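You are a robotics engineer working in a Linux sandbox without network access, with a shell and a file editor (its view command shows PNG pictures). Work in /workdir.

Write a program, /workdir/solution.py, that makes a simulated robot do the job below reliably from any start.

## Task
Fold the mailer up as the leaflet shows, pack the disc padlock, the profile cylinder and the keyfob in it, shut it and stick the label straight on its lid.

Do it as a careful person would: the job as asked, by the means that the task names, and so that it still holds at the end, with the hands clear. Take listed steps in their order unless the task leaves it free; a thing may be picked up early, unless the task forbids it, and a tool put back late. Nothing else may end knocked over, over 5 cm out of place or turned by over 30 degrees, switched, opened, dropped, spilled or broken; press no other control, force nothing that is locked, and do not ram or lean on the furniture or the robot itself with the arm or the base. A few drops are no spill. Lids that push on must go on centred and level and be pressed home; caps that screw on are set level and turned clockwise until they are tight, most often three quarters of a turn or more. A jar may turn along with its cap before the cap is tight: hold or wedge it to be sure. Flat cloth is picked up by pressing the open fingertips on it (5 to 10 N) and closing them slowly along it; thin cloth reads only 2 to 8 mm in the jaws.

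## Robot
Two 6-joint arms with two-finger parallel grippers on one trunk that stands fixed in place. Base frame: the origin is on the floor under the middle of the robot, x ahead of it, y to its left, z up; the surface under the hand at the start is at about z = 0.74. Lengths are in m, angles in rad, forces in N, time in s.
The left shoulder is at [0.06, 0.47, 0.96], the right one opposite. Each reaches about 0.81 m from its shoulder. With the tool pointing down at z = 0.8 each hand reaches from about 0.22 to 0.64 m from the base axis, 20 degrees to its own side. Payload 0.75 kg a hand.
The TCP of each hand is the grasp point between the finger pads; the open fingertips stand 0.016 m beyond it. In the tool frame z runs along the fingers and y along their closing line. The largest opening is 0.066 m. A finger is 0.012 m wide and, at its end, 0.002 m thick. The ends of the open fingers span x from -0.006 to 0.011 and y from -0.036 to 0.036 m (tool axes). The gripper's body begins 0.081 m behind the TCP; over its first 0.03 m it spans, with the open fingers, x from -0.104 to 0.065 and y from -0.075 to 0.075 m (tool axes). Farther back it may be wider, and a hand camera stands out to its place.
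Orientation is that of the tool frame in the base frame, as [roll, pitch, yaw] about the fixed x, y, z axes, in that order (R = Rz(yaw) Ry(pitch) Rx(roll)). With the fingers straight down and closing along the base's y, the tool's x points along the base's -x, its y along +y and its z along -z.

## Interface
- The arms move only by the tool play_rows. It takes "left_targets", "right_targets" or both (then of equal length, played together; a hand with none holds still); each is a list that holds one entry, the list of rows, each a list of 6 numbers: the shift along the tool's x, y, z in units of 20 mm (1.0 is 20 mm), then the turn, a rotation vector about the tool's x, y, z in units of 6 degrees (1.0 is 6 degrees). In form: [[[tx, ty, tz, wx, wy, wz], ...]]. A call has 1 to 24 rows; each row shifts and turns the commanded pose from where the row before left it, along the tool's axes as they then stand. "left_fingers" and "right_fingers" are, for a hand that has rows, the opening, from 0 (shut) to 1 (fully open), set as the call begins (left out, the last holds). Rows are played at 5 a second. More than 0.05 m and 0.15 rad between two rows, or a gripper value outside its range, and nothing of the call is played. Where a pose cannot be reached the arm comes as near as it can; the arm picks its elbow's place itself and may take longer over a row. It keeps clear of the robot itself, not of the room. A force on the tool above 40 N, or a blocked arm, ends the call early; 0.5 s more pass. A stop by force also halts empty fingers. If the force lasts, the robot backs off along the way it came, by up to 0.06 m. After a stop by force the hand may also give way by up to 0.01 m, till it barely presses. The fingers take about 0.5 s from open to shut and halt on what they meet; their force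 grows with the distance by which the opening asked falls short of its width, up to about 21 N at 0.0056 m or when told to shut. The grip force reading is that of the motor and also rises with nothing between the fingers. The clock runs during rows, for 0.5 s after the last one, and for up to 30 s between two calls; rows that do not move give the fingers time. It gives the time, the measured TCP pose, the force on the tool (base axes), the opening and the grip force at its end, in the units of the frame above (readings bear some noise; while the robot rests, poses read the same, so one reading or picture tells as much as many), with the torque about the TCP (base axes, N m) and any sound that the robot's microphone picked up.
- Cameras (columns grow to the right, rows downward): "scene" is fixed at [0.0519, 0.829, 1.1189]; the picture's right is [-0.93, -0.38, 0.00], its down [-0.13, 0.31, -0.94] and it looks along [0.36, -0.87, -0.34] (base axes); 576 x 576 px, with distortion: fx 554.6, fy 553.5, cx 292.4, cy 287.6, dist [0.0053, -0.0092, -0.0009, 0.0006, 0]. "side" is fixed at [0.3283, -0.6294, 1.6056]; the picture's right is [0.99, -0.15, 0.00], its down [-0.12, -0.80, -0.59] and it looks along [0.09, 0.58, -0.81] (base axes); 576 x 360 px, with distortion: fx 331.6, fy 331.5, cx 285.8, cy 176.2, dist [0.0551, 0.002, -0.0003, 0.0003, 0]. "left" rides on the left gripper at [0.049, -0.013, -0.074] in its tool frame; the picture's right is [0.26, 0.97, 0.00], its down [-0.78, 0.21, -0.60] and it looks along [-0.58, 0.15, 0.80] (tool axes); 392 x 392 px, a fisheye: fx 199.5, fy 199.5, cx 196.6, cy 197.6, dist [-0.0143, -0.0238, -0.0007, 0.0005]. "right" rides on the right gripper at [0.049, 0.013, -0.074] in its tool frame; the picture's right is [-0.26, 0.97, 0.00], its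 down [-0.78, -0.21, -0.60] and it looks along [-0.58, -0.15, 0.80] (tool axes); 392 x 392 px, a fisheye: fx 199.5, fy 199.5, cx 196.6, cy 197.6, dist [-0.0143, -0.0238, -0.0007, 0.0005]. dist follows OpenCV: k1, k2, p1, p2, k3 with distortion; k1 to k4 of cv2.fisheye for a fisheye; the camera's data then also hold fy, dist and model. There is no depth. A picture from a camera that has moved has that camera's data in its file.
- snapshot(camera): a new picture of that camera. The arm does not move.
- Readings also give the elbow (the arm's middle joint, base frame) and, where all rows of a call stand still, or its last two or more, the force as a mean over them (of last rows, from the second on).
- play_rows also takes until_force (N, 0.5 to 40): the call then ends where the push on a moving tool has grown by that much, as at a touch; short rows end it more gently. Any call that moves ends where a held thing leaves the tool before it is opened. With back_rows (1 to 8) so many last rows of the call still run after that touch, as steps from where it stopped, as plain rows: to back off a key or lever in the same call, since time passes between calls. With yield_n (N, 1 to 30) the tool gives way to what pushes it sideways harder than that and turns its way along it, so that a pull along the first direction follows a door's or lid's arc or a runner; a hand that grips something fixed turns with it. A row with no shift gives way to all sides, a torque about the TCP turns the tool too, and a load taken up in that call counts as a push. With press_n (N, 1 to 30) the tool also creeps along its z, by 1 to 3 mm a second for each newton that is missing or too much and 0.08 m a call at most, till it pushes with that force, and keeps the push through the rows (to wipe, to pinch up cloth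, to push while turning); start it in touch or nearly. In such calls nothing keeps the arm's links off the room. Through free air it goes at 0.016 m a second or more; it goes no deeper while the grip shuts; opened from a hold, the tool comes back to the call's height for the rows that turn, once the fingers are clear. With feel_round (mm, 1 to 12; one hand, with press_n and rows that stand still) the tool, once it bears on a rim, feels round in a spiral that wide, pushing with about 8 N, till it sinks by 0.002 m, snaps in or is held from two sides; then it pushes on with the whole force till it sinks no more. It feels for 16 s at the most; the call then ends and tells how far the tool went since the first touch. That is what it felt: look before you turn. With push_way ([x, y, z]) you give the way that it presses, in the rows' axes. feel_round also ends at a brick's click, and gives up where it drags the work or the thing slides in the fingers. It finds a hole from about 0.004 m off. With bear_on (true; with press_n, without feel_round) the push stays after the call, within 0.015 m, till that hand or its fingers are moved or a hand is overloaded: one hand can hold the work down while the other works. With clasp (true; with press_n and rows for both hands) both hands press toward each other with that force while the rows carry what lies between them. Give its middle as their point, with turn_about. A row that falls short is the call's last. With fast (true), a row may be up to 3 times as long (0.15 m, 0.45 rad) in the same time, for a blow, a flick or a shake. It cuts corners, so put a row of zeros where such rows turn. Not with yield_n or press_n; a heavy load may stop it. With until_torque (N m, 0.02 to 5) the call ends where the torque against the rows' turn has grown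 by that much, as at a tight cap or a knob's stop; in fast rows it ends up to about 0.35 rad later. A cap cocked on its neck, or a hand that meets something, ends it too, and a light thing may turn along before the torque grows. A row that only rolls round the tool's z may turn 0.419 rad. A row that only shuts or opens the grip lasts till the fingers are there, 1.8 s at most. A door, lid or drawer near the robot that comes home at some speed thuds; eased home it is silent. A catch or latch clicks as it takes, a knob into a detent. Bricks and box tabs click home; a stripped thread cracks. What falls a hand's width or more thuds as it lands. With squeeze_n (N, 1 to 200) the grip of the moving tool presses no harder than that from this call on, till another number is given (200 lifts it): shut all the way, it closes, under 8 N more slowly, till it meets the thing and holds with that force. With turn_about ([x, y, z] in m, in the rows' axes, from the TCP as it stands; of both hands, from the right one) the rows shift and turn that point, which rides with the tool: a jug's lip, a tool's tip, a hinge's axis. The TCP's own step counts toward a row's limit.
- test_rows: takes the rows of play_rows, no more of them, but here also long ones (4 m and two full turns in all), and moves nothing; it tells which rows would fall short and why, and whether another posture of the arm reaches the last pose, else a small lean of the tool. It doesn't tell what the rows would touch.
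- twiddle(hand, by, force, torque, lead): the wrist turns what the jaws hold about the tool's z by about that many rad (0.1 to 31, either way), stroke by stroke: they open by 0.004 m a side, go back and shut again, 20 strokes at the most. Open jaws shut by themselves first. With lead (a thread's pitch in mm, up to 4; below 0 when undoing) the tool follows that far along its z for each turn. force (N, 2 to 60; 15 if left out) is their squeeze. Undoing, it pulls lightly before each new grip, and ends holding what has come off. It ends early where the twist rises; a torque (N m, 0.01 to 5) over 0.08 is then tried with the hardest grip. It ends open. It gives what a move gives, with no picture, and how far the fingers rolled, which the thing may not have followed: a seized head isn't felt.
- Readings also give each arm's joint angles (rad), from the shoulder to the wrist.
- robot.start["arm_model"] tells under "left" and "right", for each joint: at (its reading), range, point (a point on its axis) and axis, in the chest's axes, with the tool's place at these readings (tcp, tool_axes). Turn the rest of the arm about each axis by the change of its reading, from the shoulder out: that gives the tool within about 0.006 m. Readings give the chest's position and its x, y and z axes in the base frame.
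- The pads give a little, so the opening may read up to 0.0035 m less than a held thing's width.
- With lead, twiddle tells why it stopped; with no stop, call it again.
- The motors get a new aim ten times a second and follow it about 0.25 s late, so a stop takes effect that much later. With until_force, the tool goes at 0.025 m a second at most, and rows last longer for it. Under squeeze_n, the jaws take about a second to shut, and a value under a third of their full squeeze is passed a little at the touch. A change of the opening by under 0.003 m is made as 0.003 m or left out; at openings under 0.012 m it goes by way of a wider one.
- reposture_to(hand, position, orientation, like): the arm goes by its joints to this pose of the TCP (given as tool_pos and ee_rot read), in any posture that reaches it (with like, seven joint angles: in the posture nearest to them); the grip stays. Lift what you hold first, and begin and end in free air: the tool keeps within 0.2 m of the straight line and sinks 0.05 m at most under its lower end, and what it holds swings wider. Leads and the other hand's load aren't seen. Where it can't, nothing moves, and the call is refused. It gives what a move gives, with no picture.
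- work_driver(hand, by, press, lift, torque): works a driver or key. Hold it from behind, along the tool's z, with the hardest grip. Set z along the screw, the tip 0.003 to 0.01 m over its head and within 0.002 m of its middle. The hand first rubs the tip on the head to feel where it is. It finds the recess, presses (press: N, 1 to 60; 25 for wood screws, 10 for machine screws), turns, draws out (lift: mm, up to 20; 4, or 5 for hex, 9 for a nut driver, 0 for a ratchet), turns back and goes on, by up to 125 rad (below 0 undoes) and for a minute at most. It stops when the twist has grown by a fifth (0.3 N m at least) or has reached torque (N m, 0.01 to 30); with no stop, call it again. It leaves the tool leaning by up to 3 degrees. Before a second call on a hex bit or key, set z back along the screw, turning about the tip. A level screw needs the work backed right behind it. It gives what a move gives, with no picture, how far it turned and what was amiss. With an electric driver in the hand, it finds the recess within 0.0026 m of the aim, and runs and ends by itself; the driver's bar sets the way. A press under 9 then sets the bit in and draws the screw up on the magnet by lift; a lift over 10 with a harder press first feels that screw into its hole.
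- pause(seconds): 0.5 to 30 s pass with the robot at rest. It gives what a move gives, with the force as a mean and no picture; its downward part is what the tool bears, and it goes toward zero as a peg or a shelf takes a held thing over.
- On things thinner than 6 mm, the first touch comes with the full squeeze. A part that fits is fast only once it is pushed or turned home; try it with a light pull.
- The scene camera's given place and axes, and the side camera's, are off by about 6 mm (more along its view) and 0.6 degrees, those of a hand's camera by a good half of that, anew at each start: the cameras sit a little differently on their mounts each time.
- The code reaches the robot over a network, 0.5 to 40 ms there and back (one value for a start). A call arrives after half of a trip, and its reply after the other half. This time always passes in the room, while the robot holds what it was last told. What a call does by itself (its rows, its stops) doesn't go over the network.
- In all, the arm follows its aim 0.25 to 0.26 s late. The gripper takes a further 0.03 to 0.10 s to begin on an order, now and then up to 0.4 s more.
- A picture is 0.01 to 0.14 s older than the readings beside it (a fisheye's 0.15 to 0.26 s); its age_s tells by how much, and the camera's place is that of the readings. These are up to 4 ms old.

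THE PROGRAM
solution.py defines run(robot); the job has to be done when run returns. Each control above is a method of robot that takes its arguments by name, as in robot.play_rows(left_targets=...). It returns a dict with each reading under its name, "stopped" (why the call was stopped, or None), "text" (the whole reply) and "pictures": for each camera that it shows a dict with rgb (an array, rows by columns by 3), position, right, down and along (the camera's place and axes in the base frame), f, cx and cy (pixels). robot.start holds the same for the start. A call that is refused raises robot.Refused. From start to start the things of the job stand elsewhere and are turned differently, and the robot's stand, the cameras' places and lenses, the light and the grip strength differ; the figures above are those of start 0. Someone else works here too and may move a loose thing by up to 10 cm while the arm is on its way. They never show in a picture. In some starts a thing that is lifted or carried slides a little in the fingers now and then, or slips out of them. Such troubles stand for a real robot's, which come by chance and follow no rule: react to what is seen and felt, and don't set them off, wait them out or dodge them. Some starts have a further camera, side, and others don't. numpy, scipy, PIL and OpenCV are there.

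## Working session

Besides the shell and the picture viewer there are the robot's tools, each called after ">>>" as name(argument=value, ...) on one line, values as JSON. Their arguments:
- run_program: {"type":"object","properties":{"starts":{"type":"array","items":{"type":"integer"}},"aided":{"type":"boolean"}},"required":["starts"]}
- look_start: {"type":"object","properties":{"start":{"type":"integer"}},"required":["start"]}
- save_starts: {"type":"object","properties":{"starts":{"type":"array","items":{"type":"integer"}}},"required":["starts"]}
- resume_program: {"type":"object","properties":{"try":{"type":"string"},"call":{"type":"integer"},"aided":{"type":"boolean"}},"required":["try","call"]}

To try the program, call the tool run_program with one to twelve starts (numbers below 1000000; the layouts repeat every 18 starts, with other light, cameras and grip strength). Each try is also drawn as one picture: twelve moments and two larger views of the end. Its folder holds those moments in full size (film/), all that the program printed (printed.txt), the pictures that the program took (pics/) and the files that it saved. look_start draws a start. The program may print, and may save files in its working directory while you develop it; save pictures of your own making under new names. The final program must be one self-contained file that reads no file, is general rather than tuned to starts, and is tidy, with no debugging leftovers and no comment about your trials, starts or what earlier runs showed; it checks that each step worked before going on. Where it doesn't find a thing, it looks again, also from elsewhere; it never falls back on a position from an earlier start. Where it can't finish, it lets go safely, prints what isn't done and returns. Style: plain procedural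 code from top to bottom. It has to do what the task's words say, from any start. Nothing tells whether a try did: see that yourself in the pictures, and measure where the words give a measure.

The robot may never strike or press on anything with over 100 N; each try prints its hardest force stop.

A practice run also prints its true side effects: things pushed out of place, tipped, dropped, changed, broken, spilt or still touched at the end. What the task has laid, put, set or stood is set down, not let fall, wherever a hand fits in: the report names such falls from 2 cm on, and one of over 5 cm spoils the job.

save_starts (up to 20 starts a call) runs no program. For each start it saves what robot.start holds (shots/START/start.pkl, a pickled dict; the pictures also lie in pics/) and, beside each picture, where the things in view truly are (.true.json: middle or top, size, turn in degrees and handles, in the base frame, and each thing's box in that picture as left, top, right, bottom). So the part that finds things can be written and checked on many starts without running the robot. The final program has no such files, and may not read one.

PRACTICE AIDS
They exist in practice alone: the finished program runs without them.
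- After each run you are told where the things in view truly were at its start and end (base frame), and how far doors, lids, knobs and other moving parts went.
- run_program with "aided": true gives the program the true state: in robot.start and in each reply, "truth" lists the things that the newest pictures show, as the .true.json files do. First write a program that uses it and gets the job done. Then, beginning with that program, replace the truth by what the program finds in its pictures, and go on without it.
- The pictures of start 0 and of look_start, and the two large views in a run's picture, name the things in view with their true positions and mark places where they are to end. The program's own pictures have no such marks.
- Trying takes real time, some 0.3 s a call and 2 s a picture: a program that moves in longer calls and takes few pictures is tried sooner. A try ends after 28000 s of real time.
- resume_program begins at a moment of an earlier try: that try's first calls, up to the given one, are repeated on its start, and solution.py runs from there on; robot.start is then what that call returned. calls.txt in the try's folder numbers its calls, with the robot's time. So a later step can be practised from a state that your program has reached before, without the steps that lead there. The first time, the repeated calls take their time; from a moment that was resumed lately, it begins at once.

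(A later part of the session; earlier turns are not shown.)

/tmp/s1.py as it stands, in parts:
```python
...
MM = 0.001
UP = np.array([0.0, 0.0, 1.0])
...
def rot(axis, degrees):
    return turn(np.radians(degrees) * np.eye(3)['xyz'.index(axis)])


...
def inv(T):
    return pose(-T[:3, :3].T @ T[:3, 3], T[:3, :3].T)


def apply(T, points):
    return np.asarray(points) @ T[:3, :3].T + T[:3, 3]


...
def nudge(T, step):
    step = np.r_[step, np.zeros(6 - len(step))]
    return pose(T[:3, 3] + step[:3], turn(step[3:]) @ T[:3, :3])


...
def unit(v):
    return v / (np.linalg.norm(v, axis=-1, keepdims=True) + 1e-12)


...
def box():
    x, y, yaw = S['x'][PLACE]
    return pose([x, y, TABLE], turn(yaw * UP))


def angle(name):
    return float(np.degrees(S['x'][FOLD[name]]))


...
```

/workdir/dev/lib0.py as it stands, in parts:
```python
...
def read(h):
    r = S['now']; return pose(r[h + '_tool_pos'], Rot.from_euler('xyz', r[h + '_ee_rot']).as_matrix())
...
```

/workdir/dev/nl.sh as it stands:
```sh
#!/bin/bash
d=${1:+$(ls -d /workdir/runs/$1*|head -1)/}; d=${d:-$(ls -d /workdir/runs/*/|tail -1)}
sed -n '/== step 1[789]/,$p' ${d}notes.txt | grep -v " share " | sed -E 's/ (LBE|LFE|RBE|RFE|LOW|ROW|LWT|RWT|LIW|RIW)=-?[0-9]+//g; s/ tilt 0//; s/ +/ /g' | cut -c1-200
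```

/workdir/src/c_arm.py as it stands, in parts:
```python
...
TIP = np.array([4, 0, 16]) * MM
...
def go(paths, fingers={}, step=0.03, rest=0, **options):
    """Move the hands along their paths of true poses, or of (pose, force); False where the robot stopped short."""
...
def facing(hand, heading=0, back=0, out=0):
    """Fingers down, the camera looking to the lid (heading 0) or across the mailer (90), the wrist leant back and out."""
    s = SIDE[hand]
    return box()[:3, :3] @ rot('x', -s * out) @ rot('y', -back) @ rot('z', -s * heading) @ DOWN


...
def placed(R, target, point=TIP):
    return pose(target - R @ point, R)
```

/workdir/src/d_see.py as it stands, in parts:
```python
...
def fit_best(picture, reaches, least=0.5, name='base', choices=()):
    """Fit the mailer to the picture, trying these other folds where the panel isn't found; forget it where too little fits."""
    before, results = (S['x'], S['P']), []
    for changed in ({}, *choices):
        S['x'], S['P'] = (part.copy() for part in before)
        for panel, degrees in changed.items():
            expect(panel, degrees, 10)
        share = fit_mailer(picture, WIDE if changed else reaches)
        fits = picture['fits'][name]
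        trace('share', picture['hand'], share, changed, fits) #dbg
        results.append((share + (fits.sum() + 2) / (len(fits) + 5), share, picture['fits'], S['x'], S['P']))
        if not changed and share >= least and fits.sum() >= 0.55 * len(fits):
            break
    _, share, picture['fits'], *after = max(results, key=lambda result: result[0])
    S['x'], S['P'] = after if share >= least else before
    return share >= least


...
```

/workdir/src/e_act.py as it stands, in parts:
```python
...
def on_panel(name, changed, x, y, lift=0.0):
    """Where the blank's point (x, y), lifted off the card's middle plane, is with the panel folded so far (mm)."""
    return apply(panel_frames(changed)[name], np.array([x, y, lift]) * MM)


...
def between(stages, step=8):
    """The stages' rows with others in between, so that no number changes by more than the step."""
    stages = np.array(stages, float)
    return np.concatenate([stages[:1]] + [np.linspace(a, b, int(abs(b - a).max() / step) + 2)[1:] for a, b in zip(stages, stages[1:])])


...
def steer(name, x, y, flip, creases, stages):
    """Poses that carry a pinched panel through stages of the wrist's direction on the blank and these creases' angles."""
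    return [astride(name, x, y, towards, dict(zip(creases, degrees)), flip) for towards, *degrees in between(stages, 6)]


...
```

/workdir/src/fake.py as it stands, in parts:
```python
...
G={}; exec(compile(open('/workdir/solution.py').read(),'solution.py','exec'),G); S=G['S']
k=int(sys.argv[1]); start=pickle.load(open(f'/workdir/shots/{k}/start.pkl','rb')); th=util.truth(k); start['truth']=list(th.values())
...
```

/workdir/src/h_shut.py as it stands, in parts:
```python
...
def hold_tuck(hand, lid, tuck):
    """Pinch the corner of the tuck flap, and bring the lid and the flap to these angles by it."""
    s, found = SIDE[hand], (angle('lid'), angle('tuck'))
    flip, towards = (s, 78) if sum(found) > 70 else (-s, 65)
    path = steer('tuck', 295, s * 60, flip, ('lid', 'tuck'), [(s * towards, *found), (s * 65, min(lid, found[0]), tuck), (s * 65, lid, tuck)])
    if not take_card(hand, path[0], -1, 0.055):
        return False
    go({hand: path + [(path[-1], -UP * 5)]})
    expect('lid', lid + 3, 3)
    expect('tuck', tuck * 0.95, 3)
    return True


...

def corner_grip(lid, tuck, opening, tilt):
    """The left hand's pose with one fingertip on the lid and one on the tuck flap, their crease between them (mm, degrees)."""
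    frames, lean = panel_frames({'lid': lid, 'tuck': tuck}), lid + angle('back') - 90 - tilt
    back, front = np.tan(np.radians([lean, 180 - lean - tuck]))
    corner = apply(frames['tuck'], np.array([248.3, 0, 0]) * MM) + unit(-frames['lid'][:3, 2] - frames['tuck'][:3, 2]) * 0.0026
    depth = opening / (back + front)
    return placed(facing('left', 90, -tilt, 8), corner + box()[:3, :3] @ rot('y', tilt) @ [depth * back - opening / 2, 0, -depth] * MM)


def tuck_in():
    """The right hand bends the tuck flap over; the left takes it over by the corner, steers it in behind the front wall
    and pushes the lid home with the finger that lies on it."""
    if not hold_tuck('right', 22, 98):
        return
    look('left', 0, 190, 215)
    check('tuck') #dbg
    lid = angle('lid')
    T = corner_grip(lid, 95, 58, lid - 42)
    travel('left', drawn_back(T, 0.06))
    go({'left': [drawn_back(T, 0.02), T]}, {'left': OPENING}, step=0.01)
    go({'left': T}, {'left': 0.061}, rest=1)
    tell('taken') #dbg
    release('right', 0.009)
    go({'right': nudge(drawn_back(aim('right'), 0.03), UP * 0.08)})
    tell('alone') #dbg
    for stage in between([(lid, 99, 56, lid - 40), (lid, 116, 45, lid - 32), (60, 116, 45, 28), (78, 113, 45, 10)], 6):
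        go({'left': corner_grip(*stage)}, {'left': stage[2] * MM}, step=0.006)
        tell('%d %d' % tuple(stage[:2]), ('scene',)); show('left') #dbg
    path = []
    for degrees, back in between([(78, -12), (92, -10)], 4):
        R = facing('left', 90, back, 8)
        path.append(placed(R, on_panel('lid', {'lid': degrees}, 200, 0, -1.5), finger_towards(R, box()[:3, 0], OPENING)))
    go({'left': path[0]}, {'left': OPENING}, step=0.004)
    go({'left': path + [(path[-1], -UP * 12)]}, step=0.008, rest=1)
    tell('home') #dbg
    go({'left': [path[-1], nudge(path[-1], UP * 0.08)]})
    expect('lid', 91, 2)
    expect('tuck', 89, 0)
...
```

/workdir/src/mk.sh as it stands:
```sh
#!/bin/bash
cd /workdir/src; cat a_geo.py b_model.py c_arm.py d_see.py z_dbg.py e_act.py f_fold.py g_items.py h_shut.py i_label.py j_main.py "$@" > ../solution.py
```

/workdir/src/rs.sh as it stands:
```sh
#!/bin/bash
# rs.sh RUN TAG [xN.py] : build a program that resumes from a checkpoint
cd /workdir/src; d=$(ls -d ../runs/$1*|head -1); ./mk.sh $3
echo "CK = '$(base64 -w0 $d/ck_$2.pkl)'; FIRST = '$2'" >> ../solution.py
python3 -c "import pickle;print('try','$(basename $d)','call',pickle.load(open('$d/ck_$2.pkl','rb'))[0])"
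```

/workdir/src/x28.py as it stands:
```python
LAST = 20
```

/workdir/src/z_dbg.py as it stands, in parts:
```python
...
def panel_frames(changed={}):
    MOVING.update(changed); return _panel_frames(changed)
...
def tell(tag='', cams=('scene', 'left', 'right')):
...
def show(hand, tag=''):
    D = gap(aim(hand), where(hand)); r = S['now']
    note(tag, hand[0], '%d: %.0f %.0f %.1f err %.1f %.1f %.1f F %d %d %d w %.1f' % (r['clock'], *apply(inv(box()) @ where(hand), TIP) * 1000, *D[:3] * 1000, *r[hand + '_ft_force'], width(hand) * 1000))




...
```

```bash
cd /workdir/src; python3 - <<'E'
s=open('h_shut.py').read()
a=s.index('def corner_grip'); b=s.index('def tuck_in')
s=s[:a]+'''def corner_grip(lid, tuck, opening, back):
    """The left hand's pose with one fingertip on the lid and one on the tuck flap, their crease between them (mm, degrees)."""
    frames, slope = panel_frames({'lid': lid, 'tuck': tuck}), lid + angle('back') - 90 - back
    behind, before = np.tan(np.radians([slope, 180 - slope - tuck]))
    corner = apply(frames['tuck'], np.array([248.3, 0, 0]) * MM) + unit(-frames['lid'][:3, 2] - frames['tuck'][:3, 2]) * 0.0026
    depth = opening / (behind + before)
    return placed(facing('left', 90, back, 8), corner + box()[:3, :3] @ rot('y', -back) @ [depth * behind - opening / 2, 0, -depth] * MM)


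'''+s[b:]
s=s.replace("between([(78, -12), (92, -10)], 4)","between([(79, 0), (84, -8), (92, -10)], 4)")
s=s.replace("(78, 113, 45, 10)]","(68, 115, 45, 23), (77, 113, 45, 5)]")
open('h_shut.py','w').write(s)
E
./mk.sh; cat > /tmp/rp.py <<'E'
import sys
sys.argv=['fake.py','6','19']
src=open('/workdir/src/fake.py').read()
import io,contextlib
with contextlib.redirect_stdout(io.StringIO()): exec(src)
globals().update({k:v for k,v in G.items() if not k.startswith('__')})
lid=24
for st in between([(lid, 95, 58, lid - 42),(lid, 116, 45, lid - 32), (60, 116, 45, 28), (68, 115, 45, 23), (77, 113, 45, 5)], 9):
    T=inv(box())@corner_grip(*st)
    print(st.round(), [(apply(T,TIP+[0,s*st[2]/2000,0])*1000).round()[[0,2]] for s in (1,-1)], (apply(inv(box()),on_panel('tuck',{'lid':st[0],'tuck':st[1]},309.6,0))*1000).round()[[0,2]], (T[:3,2]).round(2))
E
python3 /tmp/rp.py; python3 fake.py 6 2>&1 | sed -n '/step 17/,$p'; ./rs.sh 078_start6 19 x28.py
```

```text
[ 24.  95.  58. -18.] [array([ 33., 143.]), array([-22., 161.])] [-38. 150.] [-0.31 -0.13 -0.94]
[ 24. 102.  54. -15.] [array([ 33., 143.]), array([-19., 156.])] [-34. 144.] [-0.25 -0.13 -0.96]
[ 24. 109.  49. -11.] [array([ 33., 143.]), array([-16., 152.])] [-30. 138.] [-0.2  -0.14 -0.97]
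[ 24. 116.  45.  -8.] [array([ 33., 143.]), array([-12., 149.])] [-24. 133.] [-0.14 -0.14 -0.98]
[ 31. 116.  45.  -1.] [array([ 24., 138.]), array([-21., 139.])] [-32. 121.] [-0.01 -0.14 -0.99]
[ 38. 116.  45.   6.] [array([ 15., 133.]), array([-29., 128.])] [-37. 109.] [ 0.11 -0.14 -0.98]
[ 46. 116.  45.  14.] [array([  8., 126.]), array([-36., 116.])] [-42.  96.] [ 0.24 -0.14 -0.96]
[ 53. 116.  45.  21.] [array([  1., 119.]), array([-41., 103.])] [-44.  83.] [ 0.36 -0.13 -0.93]
[ 60. 116.  45.  28.] [array([ -5., 111.]), array([-45.,  90.])] [-45.  69.] [ 0.47 -0.12 -0.87]
[ 68. 115.  45.  23.] [array([-6., 99.]), array([-48.,  82.])] [-45.  54.] [ 0.39 -0.13 -0.91]
[ 71. 114.  45.  17.] [array([-6., 95.]), array([-49.,  82.])] [-45.  48.] [ 0.29 -0.13 -0.95]
[ 74. 114.  45.  11.] [array([-7., 91.]), array([-51.,  83.])] [-45.  43.] [ 0.19 -0.14 -0.97]
[ 77. 113.  45.   5.] [array([-8., 88.]), array([-53.,  84.])] [-44.  37.] [ 0.09 -0.14 -0.99]
== step 17
== step 18
== step 19
== step 20
   697.1 CLOSE feeder right 9 [  87. -412.   79.]
   701.5 CLOSE feeder right 2 [  91. -411.   80.]
time 764.4 retries []
calls 897 time 764.4
try 078_start6 call 932
```

>>> resume_program(try="078_start6", call=932, aided=true)

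```text
start 6: the program ran to its end; ended at 1343 s after 89 calls; force stops 0; side effects: none; picture: runs/080_start6/film.png
truly, at the start (base frame, m): mailer middle [0.272, -0.008, 0.741], turned -106.0 degrees; disc padlock middle [0.369, 0.318, 0.749], turned -1.0 degrees; mailer inside top [0.276, -0.009, 0.743], turned -106.0 degrees; profile cylinder middle [0.604, 0.251, 0.748], turned -83.0 degrees; keyfob middle [0.487, 0.142, 0.748], turned -140.0 degrees; label middle [0.529, -0.336, 0.815], turned -102.0 degrees; mailer back wall middle [0.363, -0.035, 0.741], turned to -0.0 degrees (shut 90.0, open 0.0); mailer right back ear middle [0.326, -0.157, 0.741], turned to 0.0 degrees (shut 90.0, open 0.0); mailer lid middle [0.453, -0.061, 0.741], turned to -0.0 degrees (shut 90.0, open 0.0); mailer right outer wall middle [0.233, -0.14, 0.741], turned to 0.0 degrees (shut 90.0, open 0.0); mailer right lid wing middle [0.42, -0.174, 0.741], turned to 0.0 degrees (shut 90.0, open 0.0); mailer right wall top middle [0.223, -0.175, 0.741], turned to 0.0 degrees (shut 90.0, open 0.0); mailer left back ear middle [0.398, 0.088, 0.741], turned to 0.0 degrees (shut 90.0, open 0.0); mailer front wall middle [0.181, 0.018, 0.741], turned to 0.0 degrees (shut 90.0, open 0.0); mailer right inner wall middle [0.213, -0.21, 0.741], turned to 0.0 degrees (shut 90.0, open 0.0); mailer left lid wing middle [0.486, 0.051, 0.741], turned to 0.0 degrees (shut 90.0, open 0.0)
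truly, at the end (base frame, m): mailer middle [0.404, 0.086, 0.741], turned -87.0 degrees; profile cylinder middle [0.407, 0.031, 0.751], turned -177.0 degrees; label middle [0.529, -0.336, 0.815], turned -102.0 degrees; mailer left wall top middle [0.4, 0.186, 0.808], turned to 90.5 degrees (shut 90.0, open 0.0); mailer left lid wing middle [0.401, 0.175, 0.781], turned to 95.2 degrees (shut 90.0, open 0.0); mailer left outer wall middle [0.399, 0.189, 0.775], turned to 89.6 degrees (shut 90.0, open 0.0); mailer left inner wall middle [0.4, 0.182, 0.775], turned to 88.9 degrees (shut 90.0, open 0.0); mailer lid middle [0.404, 0.086, 0.806], turned to 91.1 degrees (shut 90.0, open 0.0); mailer front wall middle [0.342, 0.083, 0.775], turned to 89.2 degrees (shut 90.0, open 0.0); mailer tuck flap middle [0.345, 0.083, 0.774], turned to 88.5 degrees (shut 90.0, open 0.0); mailer back wall middle [0.465, 0.088, 0.775], turned to 91.1 degrees (shut 90.0, open 0.0); mailer right wall top middle [0.408, -0.014, 0.808], turned to 92.8 degrees (shut 90.0, open 0.0); mailer right lid wing middle [0.408, -0.003, 0.781], turned to 98.3 degrees (shut 90.0, open 0.0); mailer right inner wall middle [0.408, -0.011, 0.775], turned to 86.6 degrees (shut 90.0, open 0.0); mailer right outer wall middle [0.408, -0.018, 0.775], turned to 89.6 degrees (shut 90.0, open 0.0)
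truly, parts that move: mailer back wall turns from 90 (shut) to 0 (open) degrees: -0 at the start, -0 to 91.1 on the way, 91.1 at the end; mailer right back ear turns from 90 (shut) to 0 (open) degrees: 0 at the start, 0 to 0 on the way, 0 at the end; mailer lid turns from 90 (shut) to 0 (open) degrees: -0 at the start, -0 to 91.1 on the way, 91.1 at the end; mailer right outer wall turns from 90 (shut) to 0 (open) degrees: 0 at the start, 0 to 89.6 on the way, 89.6 at the end; mailer right lid wing turns from 90 (shut) to 0 (open) degrees: 0 at the start, 0 to 98.4 on the way, 98.3 at the end; mailer right wall top turns from 90 (shut) to 0 (open) degrees: 0 at the start, 0 to 92.8 on the way, 92.8 at the end; mailer left back ear turns from 90 (shut) to 0 (open) degrees: 0 at the start, 0 to 0 on the way, 0 at the end; mailer front wall turns from 90 (shut) to 0 (open) degrees: 0 at the start, 0 to 89.6 on the way, 89.2 at the end
time 1343.3 retries []
```

```bash
cd /workdir; dev/nl.sh | sed -E 's/ (LW|RW|front)=[0-9]+//g' | head -44
```

```text
 1267 == step 19 shutting the lid
 1291 est tuck 0/1 back=91 lid=24 tuck=93
 1291 TRUE (1 0 0) back=91 lid=25 tuck=95
 1299 TRUE taken (2 0 0) back=91 lid=26 tuck=94
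 1303 TRUE alone (2 0 0) back=91 lid=25 tuck=93
 1305 TRUE 24 99 (0 0 0) back=91 lid=25 tuck=93
 1305 l 1305: 2 1 151.8 err 0.1 0.8 4.2 F 11 -9 1 w 56.6
 1306 TRUE 24 104 (0 0 0) back=91 lid=25 tuck=100
 1306 l 1306: 3 1 150.2 err 0.5 1.0 4.1 F 9 -9 3 w 52.9
 1307 TRUE 24 110 (0 0 0) back=91 lid=24 tuck=105
 1307 l 1307: 4 1 149.6 err 0.4 1.2 4.8 F 9 -7 4 w 49.3
 1309 TRUE 24 116 (0 0 0) back=91 lid=24 tuck=111
 1309 l 1309: 5 -0 148.4 err -0.5 -0.4 4.8 F 9 -8 3 w 45.4
 1310 TRUE 30 116 (0 0 0) back=91 lid=28 tuck=112
 1310 l 1310: -2 -1 143.1 err 0.5 -0.6 5.6 F 8 -8 2 w 44.8
 1311 TRUE 36 116 (0 0 0) back=91 lid=34 tuck=112
 1311 l 1311: -9 -1 136.2 err -0.0 -1.1 5.6 F 6 -7 2 w 44.8
 1312 TRUE 42 116 (0 0 0) back=91 lid=40 tuck=113
 1312 l 1312: -15 -1 128.6 err -0.0 -1.4 5.5 F 5 -6 2 w 44.8
 1313 TRUE 48 116 (0 0 0) back=91 lid=46 tuck=112
 1313 l 1313: -21 -2 120.1 err -0.8 -1.6 5.1 F 3 -6 2 w 45.1
 1314 TRUE 54 116 (0 0 0) back=91 lid=52 tuck=112
 1314 l 1314: -26 -2 111.3 err -1.1 -2.1 4.9 F 3 -7 1 w 45.1
 1315 TRUE 60 116 (0 0 0) back=91 lid=60 tuck=112
 1315 l 1315: -31 -3 98.9 err -2.7 -3.0 1.6 F -2 -1 6 w 45.4
 1316 TRUE 64 115 (2 -1 0) back=91 lid=64 tuck=108
 1316 l 1316: -32 -4 94.8 err -2.7 -3.9 2.3 F -6 7 5 w 45.4
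 1317 TRUE 68 115 (4 -1 1) back=91 lid=67 tuck=104
 1317 l 1317: -33 -5 91.3 err -2.9 -4.9 3.5 F -5 7 3 w 45.4
 1318 ! 1318.9 stopped in row 1 (left hand): the held thing left the tool; the commanded pose is now the measured one []
 1318 TRUE 70 114 (4 -1 0) back=91 lid=70 tuck=103
 1318 l 1318: -32 -5 89.1 err 0.0 0.0 0.0 F -1 1 0 w 44.8
 1319 TRUE 72 114 (4 -1 0) back=91 lid=74 tuck=102
 1319 l 1319: -34 -4 86.3 err -2.7 -4.1 1.3 F -5 4 2 w 44.5
 1320 TRUE 74 113 (4 -1 0) back=91 lid=76 tuck=100
 1320 l 1320: -34 -2 84.6 err -1.7 -2.4 0.6 F -4 5 2 w 44.5
 1321 TRUE 77 113 (4 -1 0) back=91 lid=77 tuck=100
 1321 l 1321: -35 -3 84.6 err -0.9 -2.5 1.5 F -5 6 2 w 44.5
 1325 TRUE home (4 -1 1) back=91 lid=91 tuck=88
 1334 est lid 0/1 back=90 lid=91 tuck=89
 1334 TRUE (0 -2 0) back=91 lid=91 tuck=88
 1343 end
```

```bash
cd /workdir/src; python3 - <<'E'
s=open('h_shut.py').read()
s=s.replace("(60, 116, 45, 28), (68, 115, 45, 23), (77, 113, 45, 5)]","(66, 116, 45, 32), (78, 113, 45, 8)]")
s=s.replace("        tell('%d %d' % tuple(stage[:2]), ('scene',)); show('left') #dbg\n","        if 52 < stage[0] < 68: tell('%d' % stage[0], ('scene',)) #dbg\n")
s=s.replace("between([(79, 0), (84, -8), (92, -10)], 4)","between([(80, 2), (85, -8), (92, -10)], 4)")
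open('h_shut.py','w').write(s)
E
cat > x29.py <<'E'
LAST = 20
_cg, _ti, N = corner_grip, tuck_in, [0]
def corner_grip(lid, tuck, opening, back): return nudge(_cg(lid, tuck, opening, back), UP * (0.016 if N[0] == 1 and tuck > 100 else 0))
def tuck_in(): N[0] += 1; _ti()
E
./rs.sh 078_start6 19 x29.py
```

```text
try 078_start6 call 932
```

>>> resume_program(try="078_start6", call=932, aided=true)

```text
start 6: the program ran to its end; ended at 1341 s after 76 calls; force stops 0; side effects: none; picture: runs/081_start6/film.png
truly, at the start (base frame, m): mailer middle [0.272, -0.008, 0.741], turned -106.0 degrees; disc padlock middle [0.369, 0.318, 0.749], turned -1.0 degrees; mailer inside top [0.276, -0.009, 0.743], turned -106.0 degrees; profile cylinder middle [0.604, 0.251, 0.748], turned -83.0 degrees; keyfob middle [0.487, 0.142, 0.748], turned -140.0 degrees; label middle [0.529, -0.336, 0.815], turned -102.0 degrees; mailer back wall middle [0.363, -0.035, 0.741], turned to -0.0 degrees (shut 90.0, open 0.0); mailer right back ear middle [0.326, -0.157, 0.741], turned to 0.0 degrees (shut 90.0, open 0.0); mailer lid middle [0.453, -0.061, 0.741], turned to -0.0 degrees (shut 90.0, open 0.0); mailer right outer wall middle [0.233, -0.14, 0.741], turned to 0.0 degrees (shut 90.0, open 0.0); mailer right lid wing middle [0.42, -0.174, 0.741], turned to 0.0 degrees (shut 90.0, open 0.0); mailer right wall top middle [0.223, -0.175, 0.741], turned to 0.0 degrees (shut 90.0, open 0.0); mailer left back ear middle [0.398, 0.088, 0.741], turned to 0.0 degrees (shut 90.0, open 0.0); mailer front wall middle [0.181, 0.018, 0.741], turned to 0.0 degrees (shut 90.0, open 0.0); mailer right inner wall middle [0.213, -0.21, 0.741], turned to 0.0 degrees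 (shut 90.0, open 0.0); mailer left lid wing middle [0.486, 0.051, 0.741], turned to 0.0 degrees (shut 90.0, open 0.0)
truly, at the end (base frame, m): mailer middle [0.404, 0.087, 0.741], turned -87.0 degrees; profile cylinder middle [0.406, 0.033, 0.751], turned -177.0 degrees; label middle [0.529, -0.336, 0.815], turned -102.0 degrees; mailer left wall top middle [0.399, 0.187, 0.808], turned to 90.5 degrees (shut 90.0, open 0.0); mailer left lid wing middle [0.401, 0.177, 0.781], turned to 95.2 degrees (shut 90.0, open 0.0); mailer left outer wall middle [0.399, 0.191, 0.775], turned to 89.6 degrees (shut 90.0, open 0.0); mailer left inner wall middle [0.399, 0.183, 0.775], turned to 88.9 degrees (shut 90.0, open 0.0); mailer lid middle [0.405, 0.087, 0.806], turned to 91.4 degrees (shut 90.0, open 0.0); mailer front wall middle [0.342, 0.084, 0.775], turned to 89.3 degrees (shut 90.0, open 0.0); mailer tuck flap middle [0.345, 0.084, 0.774], turned to 88.2 degrees (shut 90.0, open 0.0); mailer back wall middle [0.465, 0.09, 0.775], turned to 90.8 degrees (shut 90.0, open 0.0); mailer right wall top middle [0.409, -0.013, 0.808], turned to 92.8 degrees (shut 90.0, open 0.0); mailer right lid wing middle [0.409, -0.001, 0.781], turned to 98.3 degrees (shut 90.0, open 0.0); mailer right inner wall middle [0.409, -0.009, 0.775], turned to 86.6 degrees (shut 90.0, open 0.0); mailer right outer wall middle [0.409, -0.016, 0.775], turned to 89.6 degrees (shut 90.0, open 0.0)
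truly, parts that move: mailer back wall turns from 90 (shut) to 0 (open) degrees: -0 at the start, -0 to 91.1 on the way, 90.8 at the end; mailer right back ear turns from 90 (shut) to 0 (open) degrees: 0 at the start, 0 to 0 on the way, 0 at the end; mailer lid turns from 90 (shut) to 0 (open) degrees: -0 at the start, -0 to 91.4 on the way, 91.4 at the end; mailer right outer wall turns from 90 (shut) to 0 (open) degrees: 0 at the start, 0 to 89.6 on the way, 89.6 at the end; mailer right lid wing turns from 90 (shut) to 0 (open) degrees: 0 at the start, 0 to 98.4 on the way, 98.3 at the end; mailer right wall top turns from 90 (shut) to 0 (open) degrees: 0 at the start, 0 to 92.8 on the way, 92.8 at the end; mailer left back ear turns from 90 (shut) to 0 (open) degrees: 0 at the start, 0 to 0 on the way, 0 at the end; mailer front wall turns from 90 (shut) to 0 (open) degrees: 0 at the start, 0 to 89.6 on the way, 89.3 at the end
time 1341.5 retries []
```

```bash
cd /workdir; dev/nl.sh | sed -E 's/ (LW|RW|front)=[0-9]+//g' | head -44
```

```text
 1267 == step 19 shutting the lid
 1291 est tuck 0/1 back=91 lid=25 tuck=91
 1291 TRUE (0 0 -1) back=91 lid=26 tuck=94
 1299 TRUE taken (1 0 -1) back=91 lid=26 tuck=94
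 1303 TRUE alone (1 0 -1) back=91 lid=26 tuck=94
 1305 ! 1305.2 stopped in row 1 (left hand): the held thing left the tool; the commanded pose is now the measured one []
 1313 TRUE 54 (-1 0 0) back=91 lid=47 tuck=106
 1314 TRUE 60 (0 0 0) back=91 lid=53 tuck=107
 1315 TRUE 66 (2 -1 0) back=91 lid=60 tuck=106
 1323 TRUE home (3 -1 0) back=91 lid=91 tuck=88
 1333 est lid 0/1 back=91 lid=89 tuck=89
 1333 TRUE (0 -2 0) back=91 lid=91 tuck=88
 1341 end
```

```bash
cd /workdir/src; sed -i 's/UP \* (0.016 if/UP * (0.032 if/' x29.py; ./rs.sh 078_start6 19 x29.py
```

```text
try 078_start6 call 932
```

>>> resume_program(try="078_start6", call=932, aided=true)

```text
start 6: the program ran to its end; ended at 1481 s after 224 calls; force stops 0; side effects: none; picture: runs/082_start6/film.png
truly, at the start (base frame, m): mailer middle [0.272, -0.008, 0.741], turned -106.0 degrees; disc padlock middle [0.369, 0.318, 0.749], turned -1.0 degrees; mailer inside top [0.276, -0.009, 0.743], turned -106.0 degrees; profile cylinder middle [0.604, 0.251, 0.748], turned -83.0 degrees; keyfob middle [0.487, 0.142, 0.748], turned -140.0 degrees; label middle [0.529, -0.336, 0.815], turned -102.0 degrees; mailer back wall middle [0.363, -0.035, 0.741], turned to -0.0 degrees (shut 90.0, open 0.0); mailer right back ear middle [0.326, -0.157, 0.741], turned to 0.0 degrees (shut 90.0, open 0.0); mailer lid middle [0.453, -0.061, 0.741], turned to -0.0 degrees (shut 90.0, open 0.0); mailer right outer wall middle [0.233, -0.14, 0.741], turned to 0.0 degrees (shut 90.0, open 0.0); mailer right lid wing middle [0.42, -0.174, 0.741], turned to 0.0 degrees (shut 90.0, open 0.0); mailer right wall top middle [0.223, -0.175, 0.741], turned to 0.0 degrees (shut 90.0, open 0.0);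 mailer left back ear middle [0.398, 0.088, 0.741], turned to 0.0 degrees (shut 90.0, open 0.0); mailer front wall middle [0.181, 0.018, 0.741], turned to 0.0 degrees (shut 90.0, open 0.0); mailer right inner wall middle [0.213, -0.21, 0.741], turned to 0.0 degrees (shut 90.0, open 0.0); mailer left lid wing middle [0.486, 0.051, 0.741], turned to 0.0 degrees (shut 90.0, open 0.0)
truly, at the end (base frame, m): mailer middle [0.482, 0.04, 0.741], turned -116.0 degrees; disc padlock middle [0.48, 0.044, 0.752], turned -115.0 degrees; profile cylinder middle [0.455, -0.009, 0.751], turned 155.0 degrees; label middle [0.529, -0.336, 0.815], turned -102.0 degrees; mailer tuck flap middle [0.421, 0.07, 0.871], turned to 44.9 degrees (shut 90.0, open 0.0); mailer left lid wing middle [0.518, 0.122, 0.822], turned to 95.0 degrees (shut 90.0, open 0.0); mailer left wall top middle [0.526, 0.13, 0.808], turned to 90.5 degrees (shut 90.0, open 0.0); mailer lid middle [0.492, 0.035, 0.842], turned to 54.4 degrees (shut 90.0, open 0.0); mailer left outer wall middle [0.527, 0.133, 0.775], turned to 89.6 degrees (shut 90.0, open 0.0); mailer front wall middle [0.427, 0.066, 0.775], turned to 91.0 degrees (shut 90.0, open 0.0); mailer right lid wing middle [0.44, -0.038, 0.822], turned to 98.0 degrees (shut 90.0, open 0.0); mailer back wall middle [0.537, 0.013, 0.775], turned to 91.1 degrees (shut 90.0, open 0.0); mailer right wall top middle [0.438, -0.05, 0.808], turned to 92.8 degrees (shut 90.0, open 0.0); mailer right inner wall middle [0.439, -0.047, 0.775], turned to 86.6 degrees (shut 90.0, open 0.0); mailer right outer wall middle [0.436, -0.053, 0.775], turned to 89.6 degrees (shut 90.0, open 0.0); leaflet middle [0.757, -0.013, 0.873], turned -93.0 degrees
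truly, parts that move: mailer back wall turns from 90 (shut) to 0 (open) degrees: -0 at the start, -0 to 91.1 on the way, 91.1 at the end; mailer right back ear turns from 90 (shut) to 0 (open) degrees: 0 at the start, 0 to 89.5 on the way, 89.5 at the end; mailer lid turns from 90 (shut) to 0 (open) degrees: -0 at the start, -0 to 87.1 on the way, 54.4 at the end; mailer right outer wall turns from 90 (shut) to 0 (open) degrees: 0 at the start, 0 to 89.6 on the way, 89.6 at the end; mailer right lid wing turns from 90 (shut) to 0 (open) degrees: 0 at the start, 0 to 98.4 on the way, 98 at the end; mailer right wall top turns from 90 (shut) to 0 (open) degrees: 0 at the start, 0 to 92.8 on the way, 92.8 at the end; mailer left back ear turns from 90 (shut) to 0 (open) degrees: 0 at the start, 0 to 0 on the way, 0 at the end; mailer front wall turns from 90 (shut) to 0 (open) degrees: 0 at the start, 0 to 91.1 on the way, 91 at the end
  poor 1334.1 left 0.58 fit039
  poor 1364.2 left 0.64 fit046
  poor 1404.9 left 0.49 fit048
time 1481.2 retries []
```

```bash
cd /workdir; dev/nl.sh | sed -E 's/ (LW|RW|front)=[0-9]+//g' | head -44
```

```text
 1267 == step 19 shutting the lid
 1291 est tuck 0/1 back=91 lid=24 tuck=93
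 1291 TRUE (1 0 0) back=91 lid=25 tuck=95
 1299 TRUE taken (2 0 0) back=91 lid=26 tuck=94
 1303 TRUE alone (2 0 0) back=91 lid=25 tuck=93
 1313 TRUE 54 (0 0 0) back=91 lid=39 tuck=94
 1314 TRUE 60 (0 0 0) back=91 lid=43 tuck=99
 1315 TRUE 66 (1 0 0) back=91 lid=49 tuck=102
 1324 TRUE home (3 -1 1) back=91 lid=87 tuck=42
 1334 est lid 0/1 back=91 lid=51 tuck=44
 1334 TRUE (1 -2 0) back=91 lid=51 tuck=45
 1366 est tuck 0/1 back=88 lid=37 tuck=84
 1366 TRUE (0 -2 0) back=88 lid=37 tuck=85
 1374 TRUE taken (10 -5 1) back=88 lid=41 tuck=80
 1378 TRUE alone (11 -15 0) back=90 lid=45 tuck=70
 1386 TRUE 54 (22 -15 0) back=89 lid=64 tuck=72
 1387 TRUE 60 (22 -15 0) lid=69 tuck=72
 1388 TRUE 66 (22 -15 0) lid=74 tuck=72
 1395 TRUE home (22 -15 0) back=91 lid=87 tuck=41
 1404 est lid 0/1 back=91 lid=54 tuck=44
 1404 TRUE (1 -1 0) back=91 lid=54 tuck=45
 1438 est tuck 0/1 back=89 lid=39 tuck=75
 1438 TRUE (1 -3 0) back=88 lid=37 tuck=85
 1446 TRUE taken (2 -4 0 tilt 1) back=87 lid=43 tuck=84
 1450 TRUE alone (3 -18 -1) back=89 lid=46 tuck=72
 1458 TRUE 55 (14 -22 -4) back=89 lid=66 tuck=72
 1459 TRUE 60 (14 -22 -4) back=90 lid=70 tuck=71
 1460 TRUE 66 (14 -22 -4) lid=75 tuck=71
 1468 TRUE home (15 -22 -4) back=91 lid=87 tuck=41
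 1472 est lid 0/1 back=91 lid=90 tuck=89
 1472 TRUE (1 -3 0) back=91 lid=54 tuck=45
 1481 end
```

```bash
cd /workdir; grep " share " runs/082_start6/notes.txt | tail -12; echo; grep -h " share " runs/077_start[4568]/notes.txt runs/08[01]*/notes.txt | awk '{n=split($NF,a,"/"); if ($0 !~ /=/) printf "%s:%d ", $4, (a[2]>0? 100*a[1]/a[2] : -1)}' | tr ' ' '\n' | awk -F: '{s=int($1*20)/20; c[s]++} END {for (k in c) print k, c[k]}' | sort -n
```

```text
 1345 share right 0.92 fit045 [0.402 0.086 0.046]  0/0
 1364 share left 0.64 fit046 [ 0.423  0.086 -0.118]  0/0
 1366 share left 0.99 fit047 [ 0.426  0.083 -0.167]  0/0
 1404 share left 0.49 fit048 [ 0.44   0.073 -0.173]  49/103
 1404 share left 0.23 fit049 [ 0.431  0.073 -0.17 ] lid=5 tuck=5 25/154
 1404 share left 0.23 fit050 [ 0.43   0.074 -0.169] lid=15 tuck=55 37/196
 1404 share left 0.83 fit051 [ 0.447  0.069 -0.174] lid=38 tuck=60 128/154
 1404 share left 0.83 fit052 [ 0.447  0.069 -0.175] lid=50 tuck=60 128/155
 1404 share left 0.75 fit053 [ 0.447  0.07  -0.176] lid=75 tuck=100 83/153
 1416 share right 0.84 fit054 [ 0.447  0.068 -0.177]  0/0
 1438 share left 0.86 fit055 [ 0.467  0.062 -0.377]  0/0
 1472 share left 0.66 fit056 [ 0.481  0.043 -0.45 ]  56/88

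0.5 1
0.55 1
0.6 4
0.65 3
0.7 1
0.75 3
0.8 5
0.85 65
0.9 66
0.95 30
1 5
```

```bash
cd /workdir/src; python3 - <<'E'
s=open('d_see.py').read()
s=s.replace("if not changed and share >= least and fits.sum() >= 0.55 * len(fits):","if not changed and share >= 0.78 and fits.sum() >= 0.55 * len(fits):")
open('d_see.py','w').write(s)
s=open('h_shut.py').read()
s=s.replace("""    flip, towards = (s, 78) if sum(found) > 70 else (-s, 65)
    path = steer('tuck', 295, s * 60, flip, ('lid', 'tuck'), [(s * towards, *found), (s * 65, min(lid, found[0]), tuck), (s * 65, lid, tuck)])
""","""    flip, first, last = (s, 78, 72) if sum(found) > 70 else (-s, 65, 65)
    path = steer('tuck', 295, s * 60, flip, ('lid', 'tuck'), [(s * first, *found), (s * last, min(lid, found[0]), tuck), (s * last, lid, tuck)])
""")
s=s.replace("if not hold_tuck('right', 22, 98):","if not hold_tuck('right', np.clip(angle('lid') - 8, 22, 42), 98):")
s=s.replace("""    lid = angle('lid')
    T = corner_grip(lid, 95, 58, lid - 42)
""","""    lid, half = angle('lid'), 89 - angle('tuck') / 2
    taken = np.array([lid, 180 - 2 * half, 86 * np.sin(np.radians(half)), lid - half])
    T = corner_grip(*taken)
""")
s=s.replace("go({'left': T}, {'left': 0.061}, rest=1)","go({'left': T}, {'left': taken[2] * MM + 0.003}, rest=1)")
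s=s.replace("between([(lid, 99, 56, lid - 40), (lid, 116","between([taken, (lid, 116")
s=s.replace("(78, 113, 45, 8)], 6):","(78, 113, 45, 8)], 6)[1:]:")
open('h_shut.py','w').write(s)
E
sed -n '/^def tuck_in/,/^def press_lid/p' h_shut.py
cat > /tmp/rp.py <<'E'
import sys
sys.argv=['fake.py','6','19']
src=open('/workdir/src/fake.py').read()
import io,contextlib
with contextlib.redirect_stdout(io.StringIO()): exec(src)
for f in ((36,60),(52,45)):
    print(f); G['expect']('lid',f[0],1); G['expect']('tuck',f[1],1); G['tuck_in']()
E
./mk.sh; python3 /tmp/rp.py; ./rs.sh 078_start6 19 x29.py
```

```text
def tuck_in():
    """The right hand bends the tuck flap over; the left takes it over by the corner, steers it in behind the front wall
    and pushes the lid home with the finger that lies on it."""
    if not hold_tuck('right', np.clip(angle('lid') - 8, 22, 42), 98):
        return
    look('left', 0, 190, 215)
    check('tuck') #dbg
    lid, half = angle('lid'), 89 - angle('tuck') / 2
    taken = np.array([lid, 180 - 2 * half, 86 * np.sin(np.radians(half)), lid - half])
    T = corner_grip(*taken)
    travel('left', drawn_back(T, 0.06))
    go({'left': [drawn_back(T, 0.02), T]}, {'left': OPENING}, step=0.01)
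    go({'left': T}, {'left': taken[2] * MM + 0.003}, rest=1)
    tell('taken') #dbg
    release('right', 0.009)
    go({'right': nudge(drawn_back(aim('right'), 0.03), UP * 0.08)})
    tell('alone') #dbg
    for stage in between([taken, (lid, 116, 45, lid - 32), (66, 116, 45, 32), (78, 113, 45, 8)], 6)[1:]:
        go({'left': corner_grip(*stage)}, {'left': stage[2] * MM}, step=0.006)
        if 52 < stage[0] < 68: tell('%d' % stage[0], ('scene',)) #dbg
    path = []
    for degrees, back in between([(80, 2), (85, -8), (92, -10)], 4):
        R = facing('left', 90, back, 8)
        path.append(placed(R, on_panel('lid', {'lid': degrees}, 200, 0, -1.5), finger_towards(R, box()[:3, 0], OPENING)))
    go({'left': path[0]}, {'left': OPENING}, step=0.004)
    go({'left': path + [(path[-1], -UP * 12)]}, step=0.008, rest=1)
    tell('home') #dbg
    go({'left': [path[-1], nudge(path[-1], UP * 0.08)]})
    expect('lid', 91, 2)
    expect('tuck', 89, 0)


def press_lid(x, y, force, opening):
(36, 60)
(52, 45)
   697.1 CLOSE right outer wall right 6 [-46. -60. 124.]
   697.1 CLOSE right wall top right 7 [-46. -60. 124.]
   701.7 CLOSE right outer wall right 6 [-46. -60. 124.]
   701.7 CLOSE right wall top right 7 [-46. -60. 124.]
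   703.7 CLOSE table right 10 [ -61. -127.  107.]
try 078_start6 call 932
```

```bash
cd /workdir/src; python3 - <<'E'
s=open('h_shut.py').read()
s=s.replace("np.clip(angle('lid') - 8, 22, 42)","np.clip(angle('lid') - 8, 22, 40)")
s=s.replace("""    lid, half = angle('lid'), 89 - angle('tuck') / 2
    taken = np.array([lid, 180 - 2 * half, 86 * np.sin(np.radians(half)), lid - half])
    T = corner_grip(*taken)
""","""    lid = angle('lid')
    T = corner_grip(lid, 95, 58, lid - 42)
""")
s=s.replace("{'left': taken[2] * MM + 0.003}","{'left': 0.061}")
s=s.replace("between([taken, (lid, 116","between([(lid, 99, 56, lid - 40), (lid, 116")
s=s.replace("(78, 113, 45, 8)], 6)[1:]:","(78, 113, 45, 8)], 6):")
open('h_shut.py','w').write(s)
E
./rs.sh 078_start6 19 x29.py
```

```text
try 078_start6 call 932
```

>>> resume_program(try="078_start6", call=932, aided=true)

```text
start 6: the program ran to its end; ended at 1625 s after 375 calls; force stops 0; side effects: none; picture: runs/083_start6/film.png
truly, at the start (base frame, m): mailer middle [0.272, -0.008, 0.741], turned -106.0 degrees; disc padlock middle [0.369, 0.318, 0.749], turned -1.0 degrees; mailer inside top [0.276, -0.009, 0.743], turned -106.0 degrees; profile cylinder middle [0.604, 0.251, 0.748], turned -83.0 degrees; keyfob middle [0.487, 0.142, 0.748], turned -140.0 degrees; label middle [0.529, -0.336, 0.815], turned -102.0 degrees; mailer back wall middle [0.363, -0.035, 0.741], turned to -0.0 degrees (shut 90.0, open 0.0); mailer right back ear middle [0.326, -0.157, 0.741], turned to 0.0 degrees (shut 90.0, open 0.0); mailer lid middle [0.453, -0.061, 0.741], turned to -0.0 degrees (shut 90.0, open 0.0); mailer right outer wall middle [0.233, -0.14, 0.741], turned to 0.0 degrees (shut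 90.0, open 0.0); mailer right lid wing middle [0.42, -0.174, 0.741], turned to 0.0 degrees (shut 90.0, open 0.0); mailer right wall top middle [0.223, -0.175, 0.741], turned to 0.0 degrees (shut 90.0, open 0.0); mailer left back ear middle [0.398, 0.088, 0.741], turned to 0.0 degrees (shut 90.0, open 0.0); mailer front wall middle [0.181, 0.018, 0.741], turned to 0.0 degrees (shut 90.0, open 0.0); mailer right inner wall middle [0.213, -0.21, 0.741], turned to 0.0 degrees (shut 90.0, open 0.0); mailer left lid wing middle [0.486, 0.051, 0.741], turned to 0.0 degrees (shut 90.0, open 0.0)
truly, at the end (base frame, m): mailer middle [0.513, 0.037, 0.741], turned -113.0 degrees; disc padlock middle [0.501, 0.045, 0.752], turned -111.0 degrees; mailer inside top [0.517, 0.036, 0.743], turned -113.0 degrees; profile cylinder middle [0.479, -0.012, 0.751], turned 158.0 degrees; keyfob middle [0.523, 0.102, 0.751], turned -22.0 degrees; label middle [0.529, -0.336, 0.815], turned -102.0 degrees; mailer tuck flap middle [0.451, 0.064, 0.869], turned to 46.4 degrees (shut 90.0, open 0.0); mailer right lid wing middle [0.475, -0.043, 0.822], turned to 98.0 degrees (shut 90.0, open 0.0); mailer right wall top middle [0.474, -0.055, 0.808], turned to 92.7 degrees (shut 90.0, open 0.0); mailer left lid wing middle [0.545, 0.121, 0.822], turned to 95.1 degrees (shut 90.0, open 0.0); mailer left wall top middle [0.553, 0.129, 0.808], turned to 90.5 degrees (shut 90.0, open 0.0); mailer lid middle [0.523, 0.033, 0.842], turned to 54.9 degrees (shut 90.0, open 0.0); mailer right outer wall middle [0.473, -0.058, 0.775], turned to 89.6 degrees (shut 90.0, open 0.0); mailer right inner wall middle [0.475, -0.051, 0.775], turned to 86.7 degrees (shut 90.0, open 0.0); mailer left outer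 wall middle [0.554, 0.132, 0.775], turned to 89.6 degrees (shut 90.0, open 0.0); mailer front wall middle [0.457, 0.061, 0.775], turned to 90.9 degrees (shut 90.0, open 0.0)
truly, parts that move: mailer back wall turns from 90 (shut) to 0 (open) degrees: -0 at the start, -0 to 91.1 on the way, 91.1 at the end; mailer right back ear turns from 90 (shut) to 0 (open) degrees: 0 at the start, 0 to 0 on the way, 0 at the end; mailer lid turns from 90 (shut) to 0 (open) degrees: -0 at the start, -0 to 87.1 on the way, 54.9 at the end; mailer right outer wall turns from 90 (shut) to 0 (open) degrees: 0 at the start, 0 to 89.6 on the way, 89.6 at the end; mailer right lid wing turns from 90 (shut) to 0 (open) degrees: 0 at the start, 0 to 98.4 on the way, 98 at the end; mailer right wall top turns from 90 (shut) to 0 (open) degrees: 0 at the start, 0 to 92.8 on the way, 92.7 at the end; mailer left back ear turns from 90 (shut) to 0 (open) degrees: 0 at the start, 0 to 0 on the way, 0 at the end; mailer front wall turns from 90 (shut) to 0 (open) degrees: 0 at the start, 0 to 91.1 on the way, 90.9 at the end
  poor 1334.6 left 0.58 fit039
  poor 1402.3 left 0.54 fit047
  poor 1469.6 left 0.53 fit055
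  poor 1472.5 left 0.58 fit061
  poor 1539.8 left 0.63 fit069
   1599.7 NEAR LIMIT/JUMP left [-42.   1. 154.] [ 0.74  1.21  0.03  0.21  1.99 -1.17] [-0.    0.16 -0.4   0.01  0.24  0.05]
  poor 1606.8 left 0.55 fit077
Stopped at shutting the lid: it did not work. Not done: shutting the lid, sticking the label on.
time 1625.5 retries []
```

```bash
cd /workdir; dev/nl.sh | sed -E 's/ (LW|RW|front)=[0-9]+//g' | head -44
```

```text
 1267 == step 19 shutting the lid
 1291 est tuck 0/1 back=91 lid=24 tuck=92
 1291 TRUE (1 -1 0) back=91 lid=25 tuck=94
 1299 TRUE taken (1 0 0) back=91 lid=26 tuck=94
 1304 TRUE alone (1 -1 0) back=91 lid=26 tuck=94
 1305 ! 1305.4 stopped in row 1 (left hand): the held thing left the tool; the commanded pose is now the measured one []
 1314 TRUE 54 (-2 0 0) back=91 lid=40 tuck=99
 1315 TRUE 60 (-1 -1 0) back=91 lid=44 tuck=103
 1316 TRUE 66 (-1 -1 0) back=91 lid=51 tuck=106
 1325 TRUE home (0 -1 0) back=91 lid=87 tuck=41
 1334 est lid 0/1 back=91 lid=52 tuck=46
 1334 TRUE (0 -1 0) back=91 lid=52 tuck=46
 1364 est tuck 0/1 back=90 lid=50 tuck=87
 1364 TRUE (0 -2 -1) back=90 lid=50 tuck=88
 1372 TRUE taken (3 -3 -1) back=89 lid=51 tuck=87
 1376 TRUE alone (4 -5 -1) back=89 lid=52 tuck=84
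 1382 TRUE 55 (14 -6 -2) back=89 lid=64 tuck=86
 1383 TRUE 60 (15 -6 -2) back=89 lid=68 tuck=85
 1384 TRUE 66 (16 -6 -2) back=89 lid=72 tuck=84
 1392 TRUE home (19 -6 -2) back=91 lid=87 tuck=42
 1402 est lid 0/1 back=91 lid=54 tuck=46
 1402 TRUE (1 -2 0) back=91 lid=54 tuck=46
 1433 est tuck 0/1 back=89 lid=50 tuck=88
 1433 TRUE (0 -2 0) back=89 lid=50 tuck=89
 1441 TRUE taken (3 -4 0) back=89 lid=52 tuck=88
 1445 TRUE alone (4 -4 0) back=89 lid=52 tuck=85
 1450 TRUE 55 (17 -8 -1) back=89 lid=63 tuck=81
 1451 TRUE 60 (17 -8 -1) back=89 lid=68 tuck=81
 1452 TRUE 66 (17 -8 -1) lid=72 tuck=80
 1460 TRUE home (19 -8 -1) back=91 lid=87 tuck=42
 1472 est lid 0/1 back=91 lid=55 tuck=46
 1472 TRUE (-1 -2 0) back=91 lid=54 tuck=46
 1503 est tuck 0/1 back=89 lid=51 tuck=87
 1503 TRUE (-1 -2 0) back=90 lid=51 tuck=88
 1511 TRUE taken (3 -4 0) back=89 lid=53 tuck=86
 1516 TRUE alone (4 -11 -1) back=90 lid=55 tuck=78
 1521 TRUE 55 (17 -13 -3) back=89 lid=65 tuck=78
 1522 TRUE 60 (17 -13 -3) lid=69 tuck=78
 1523 TRUE 66 (17 -13 -3) lid=72 tuck=78
 1531 TRUE home (18 -13 -3) back=91 lid=87 tuck=42
 1539 est lid 0/1 back=90 lid=55 tuck=46
 1539 TRUE (1 -2 0) back=91 lid=55 tuck=46
 1572 est tuck 0/1 back=90 lid=50 tuck=88
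 1572 TRUE (-1 -2 0) back=90 lid=51 tuck=88
```

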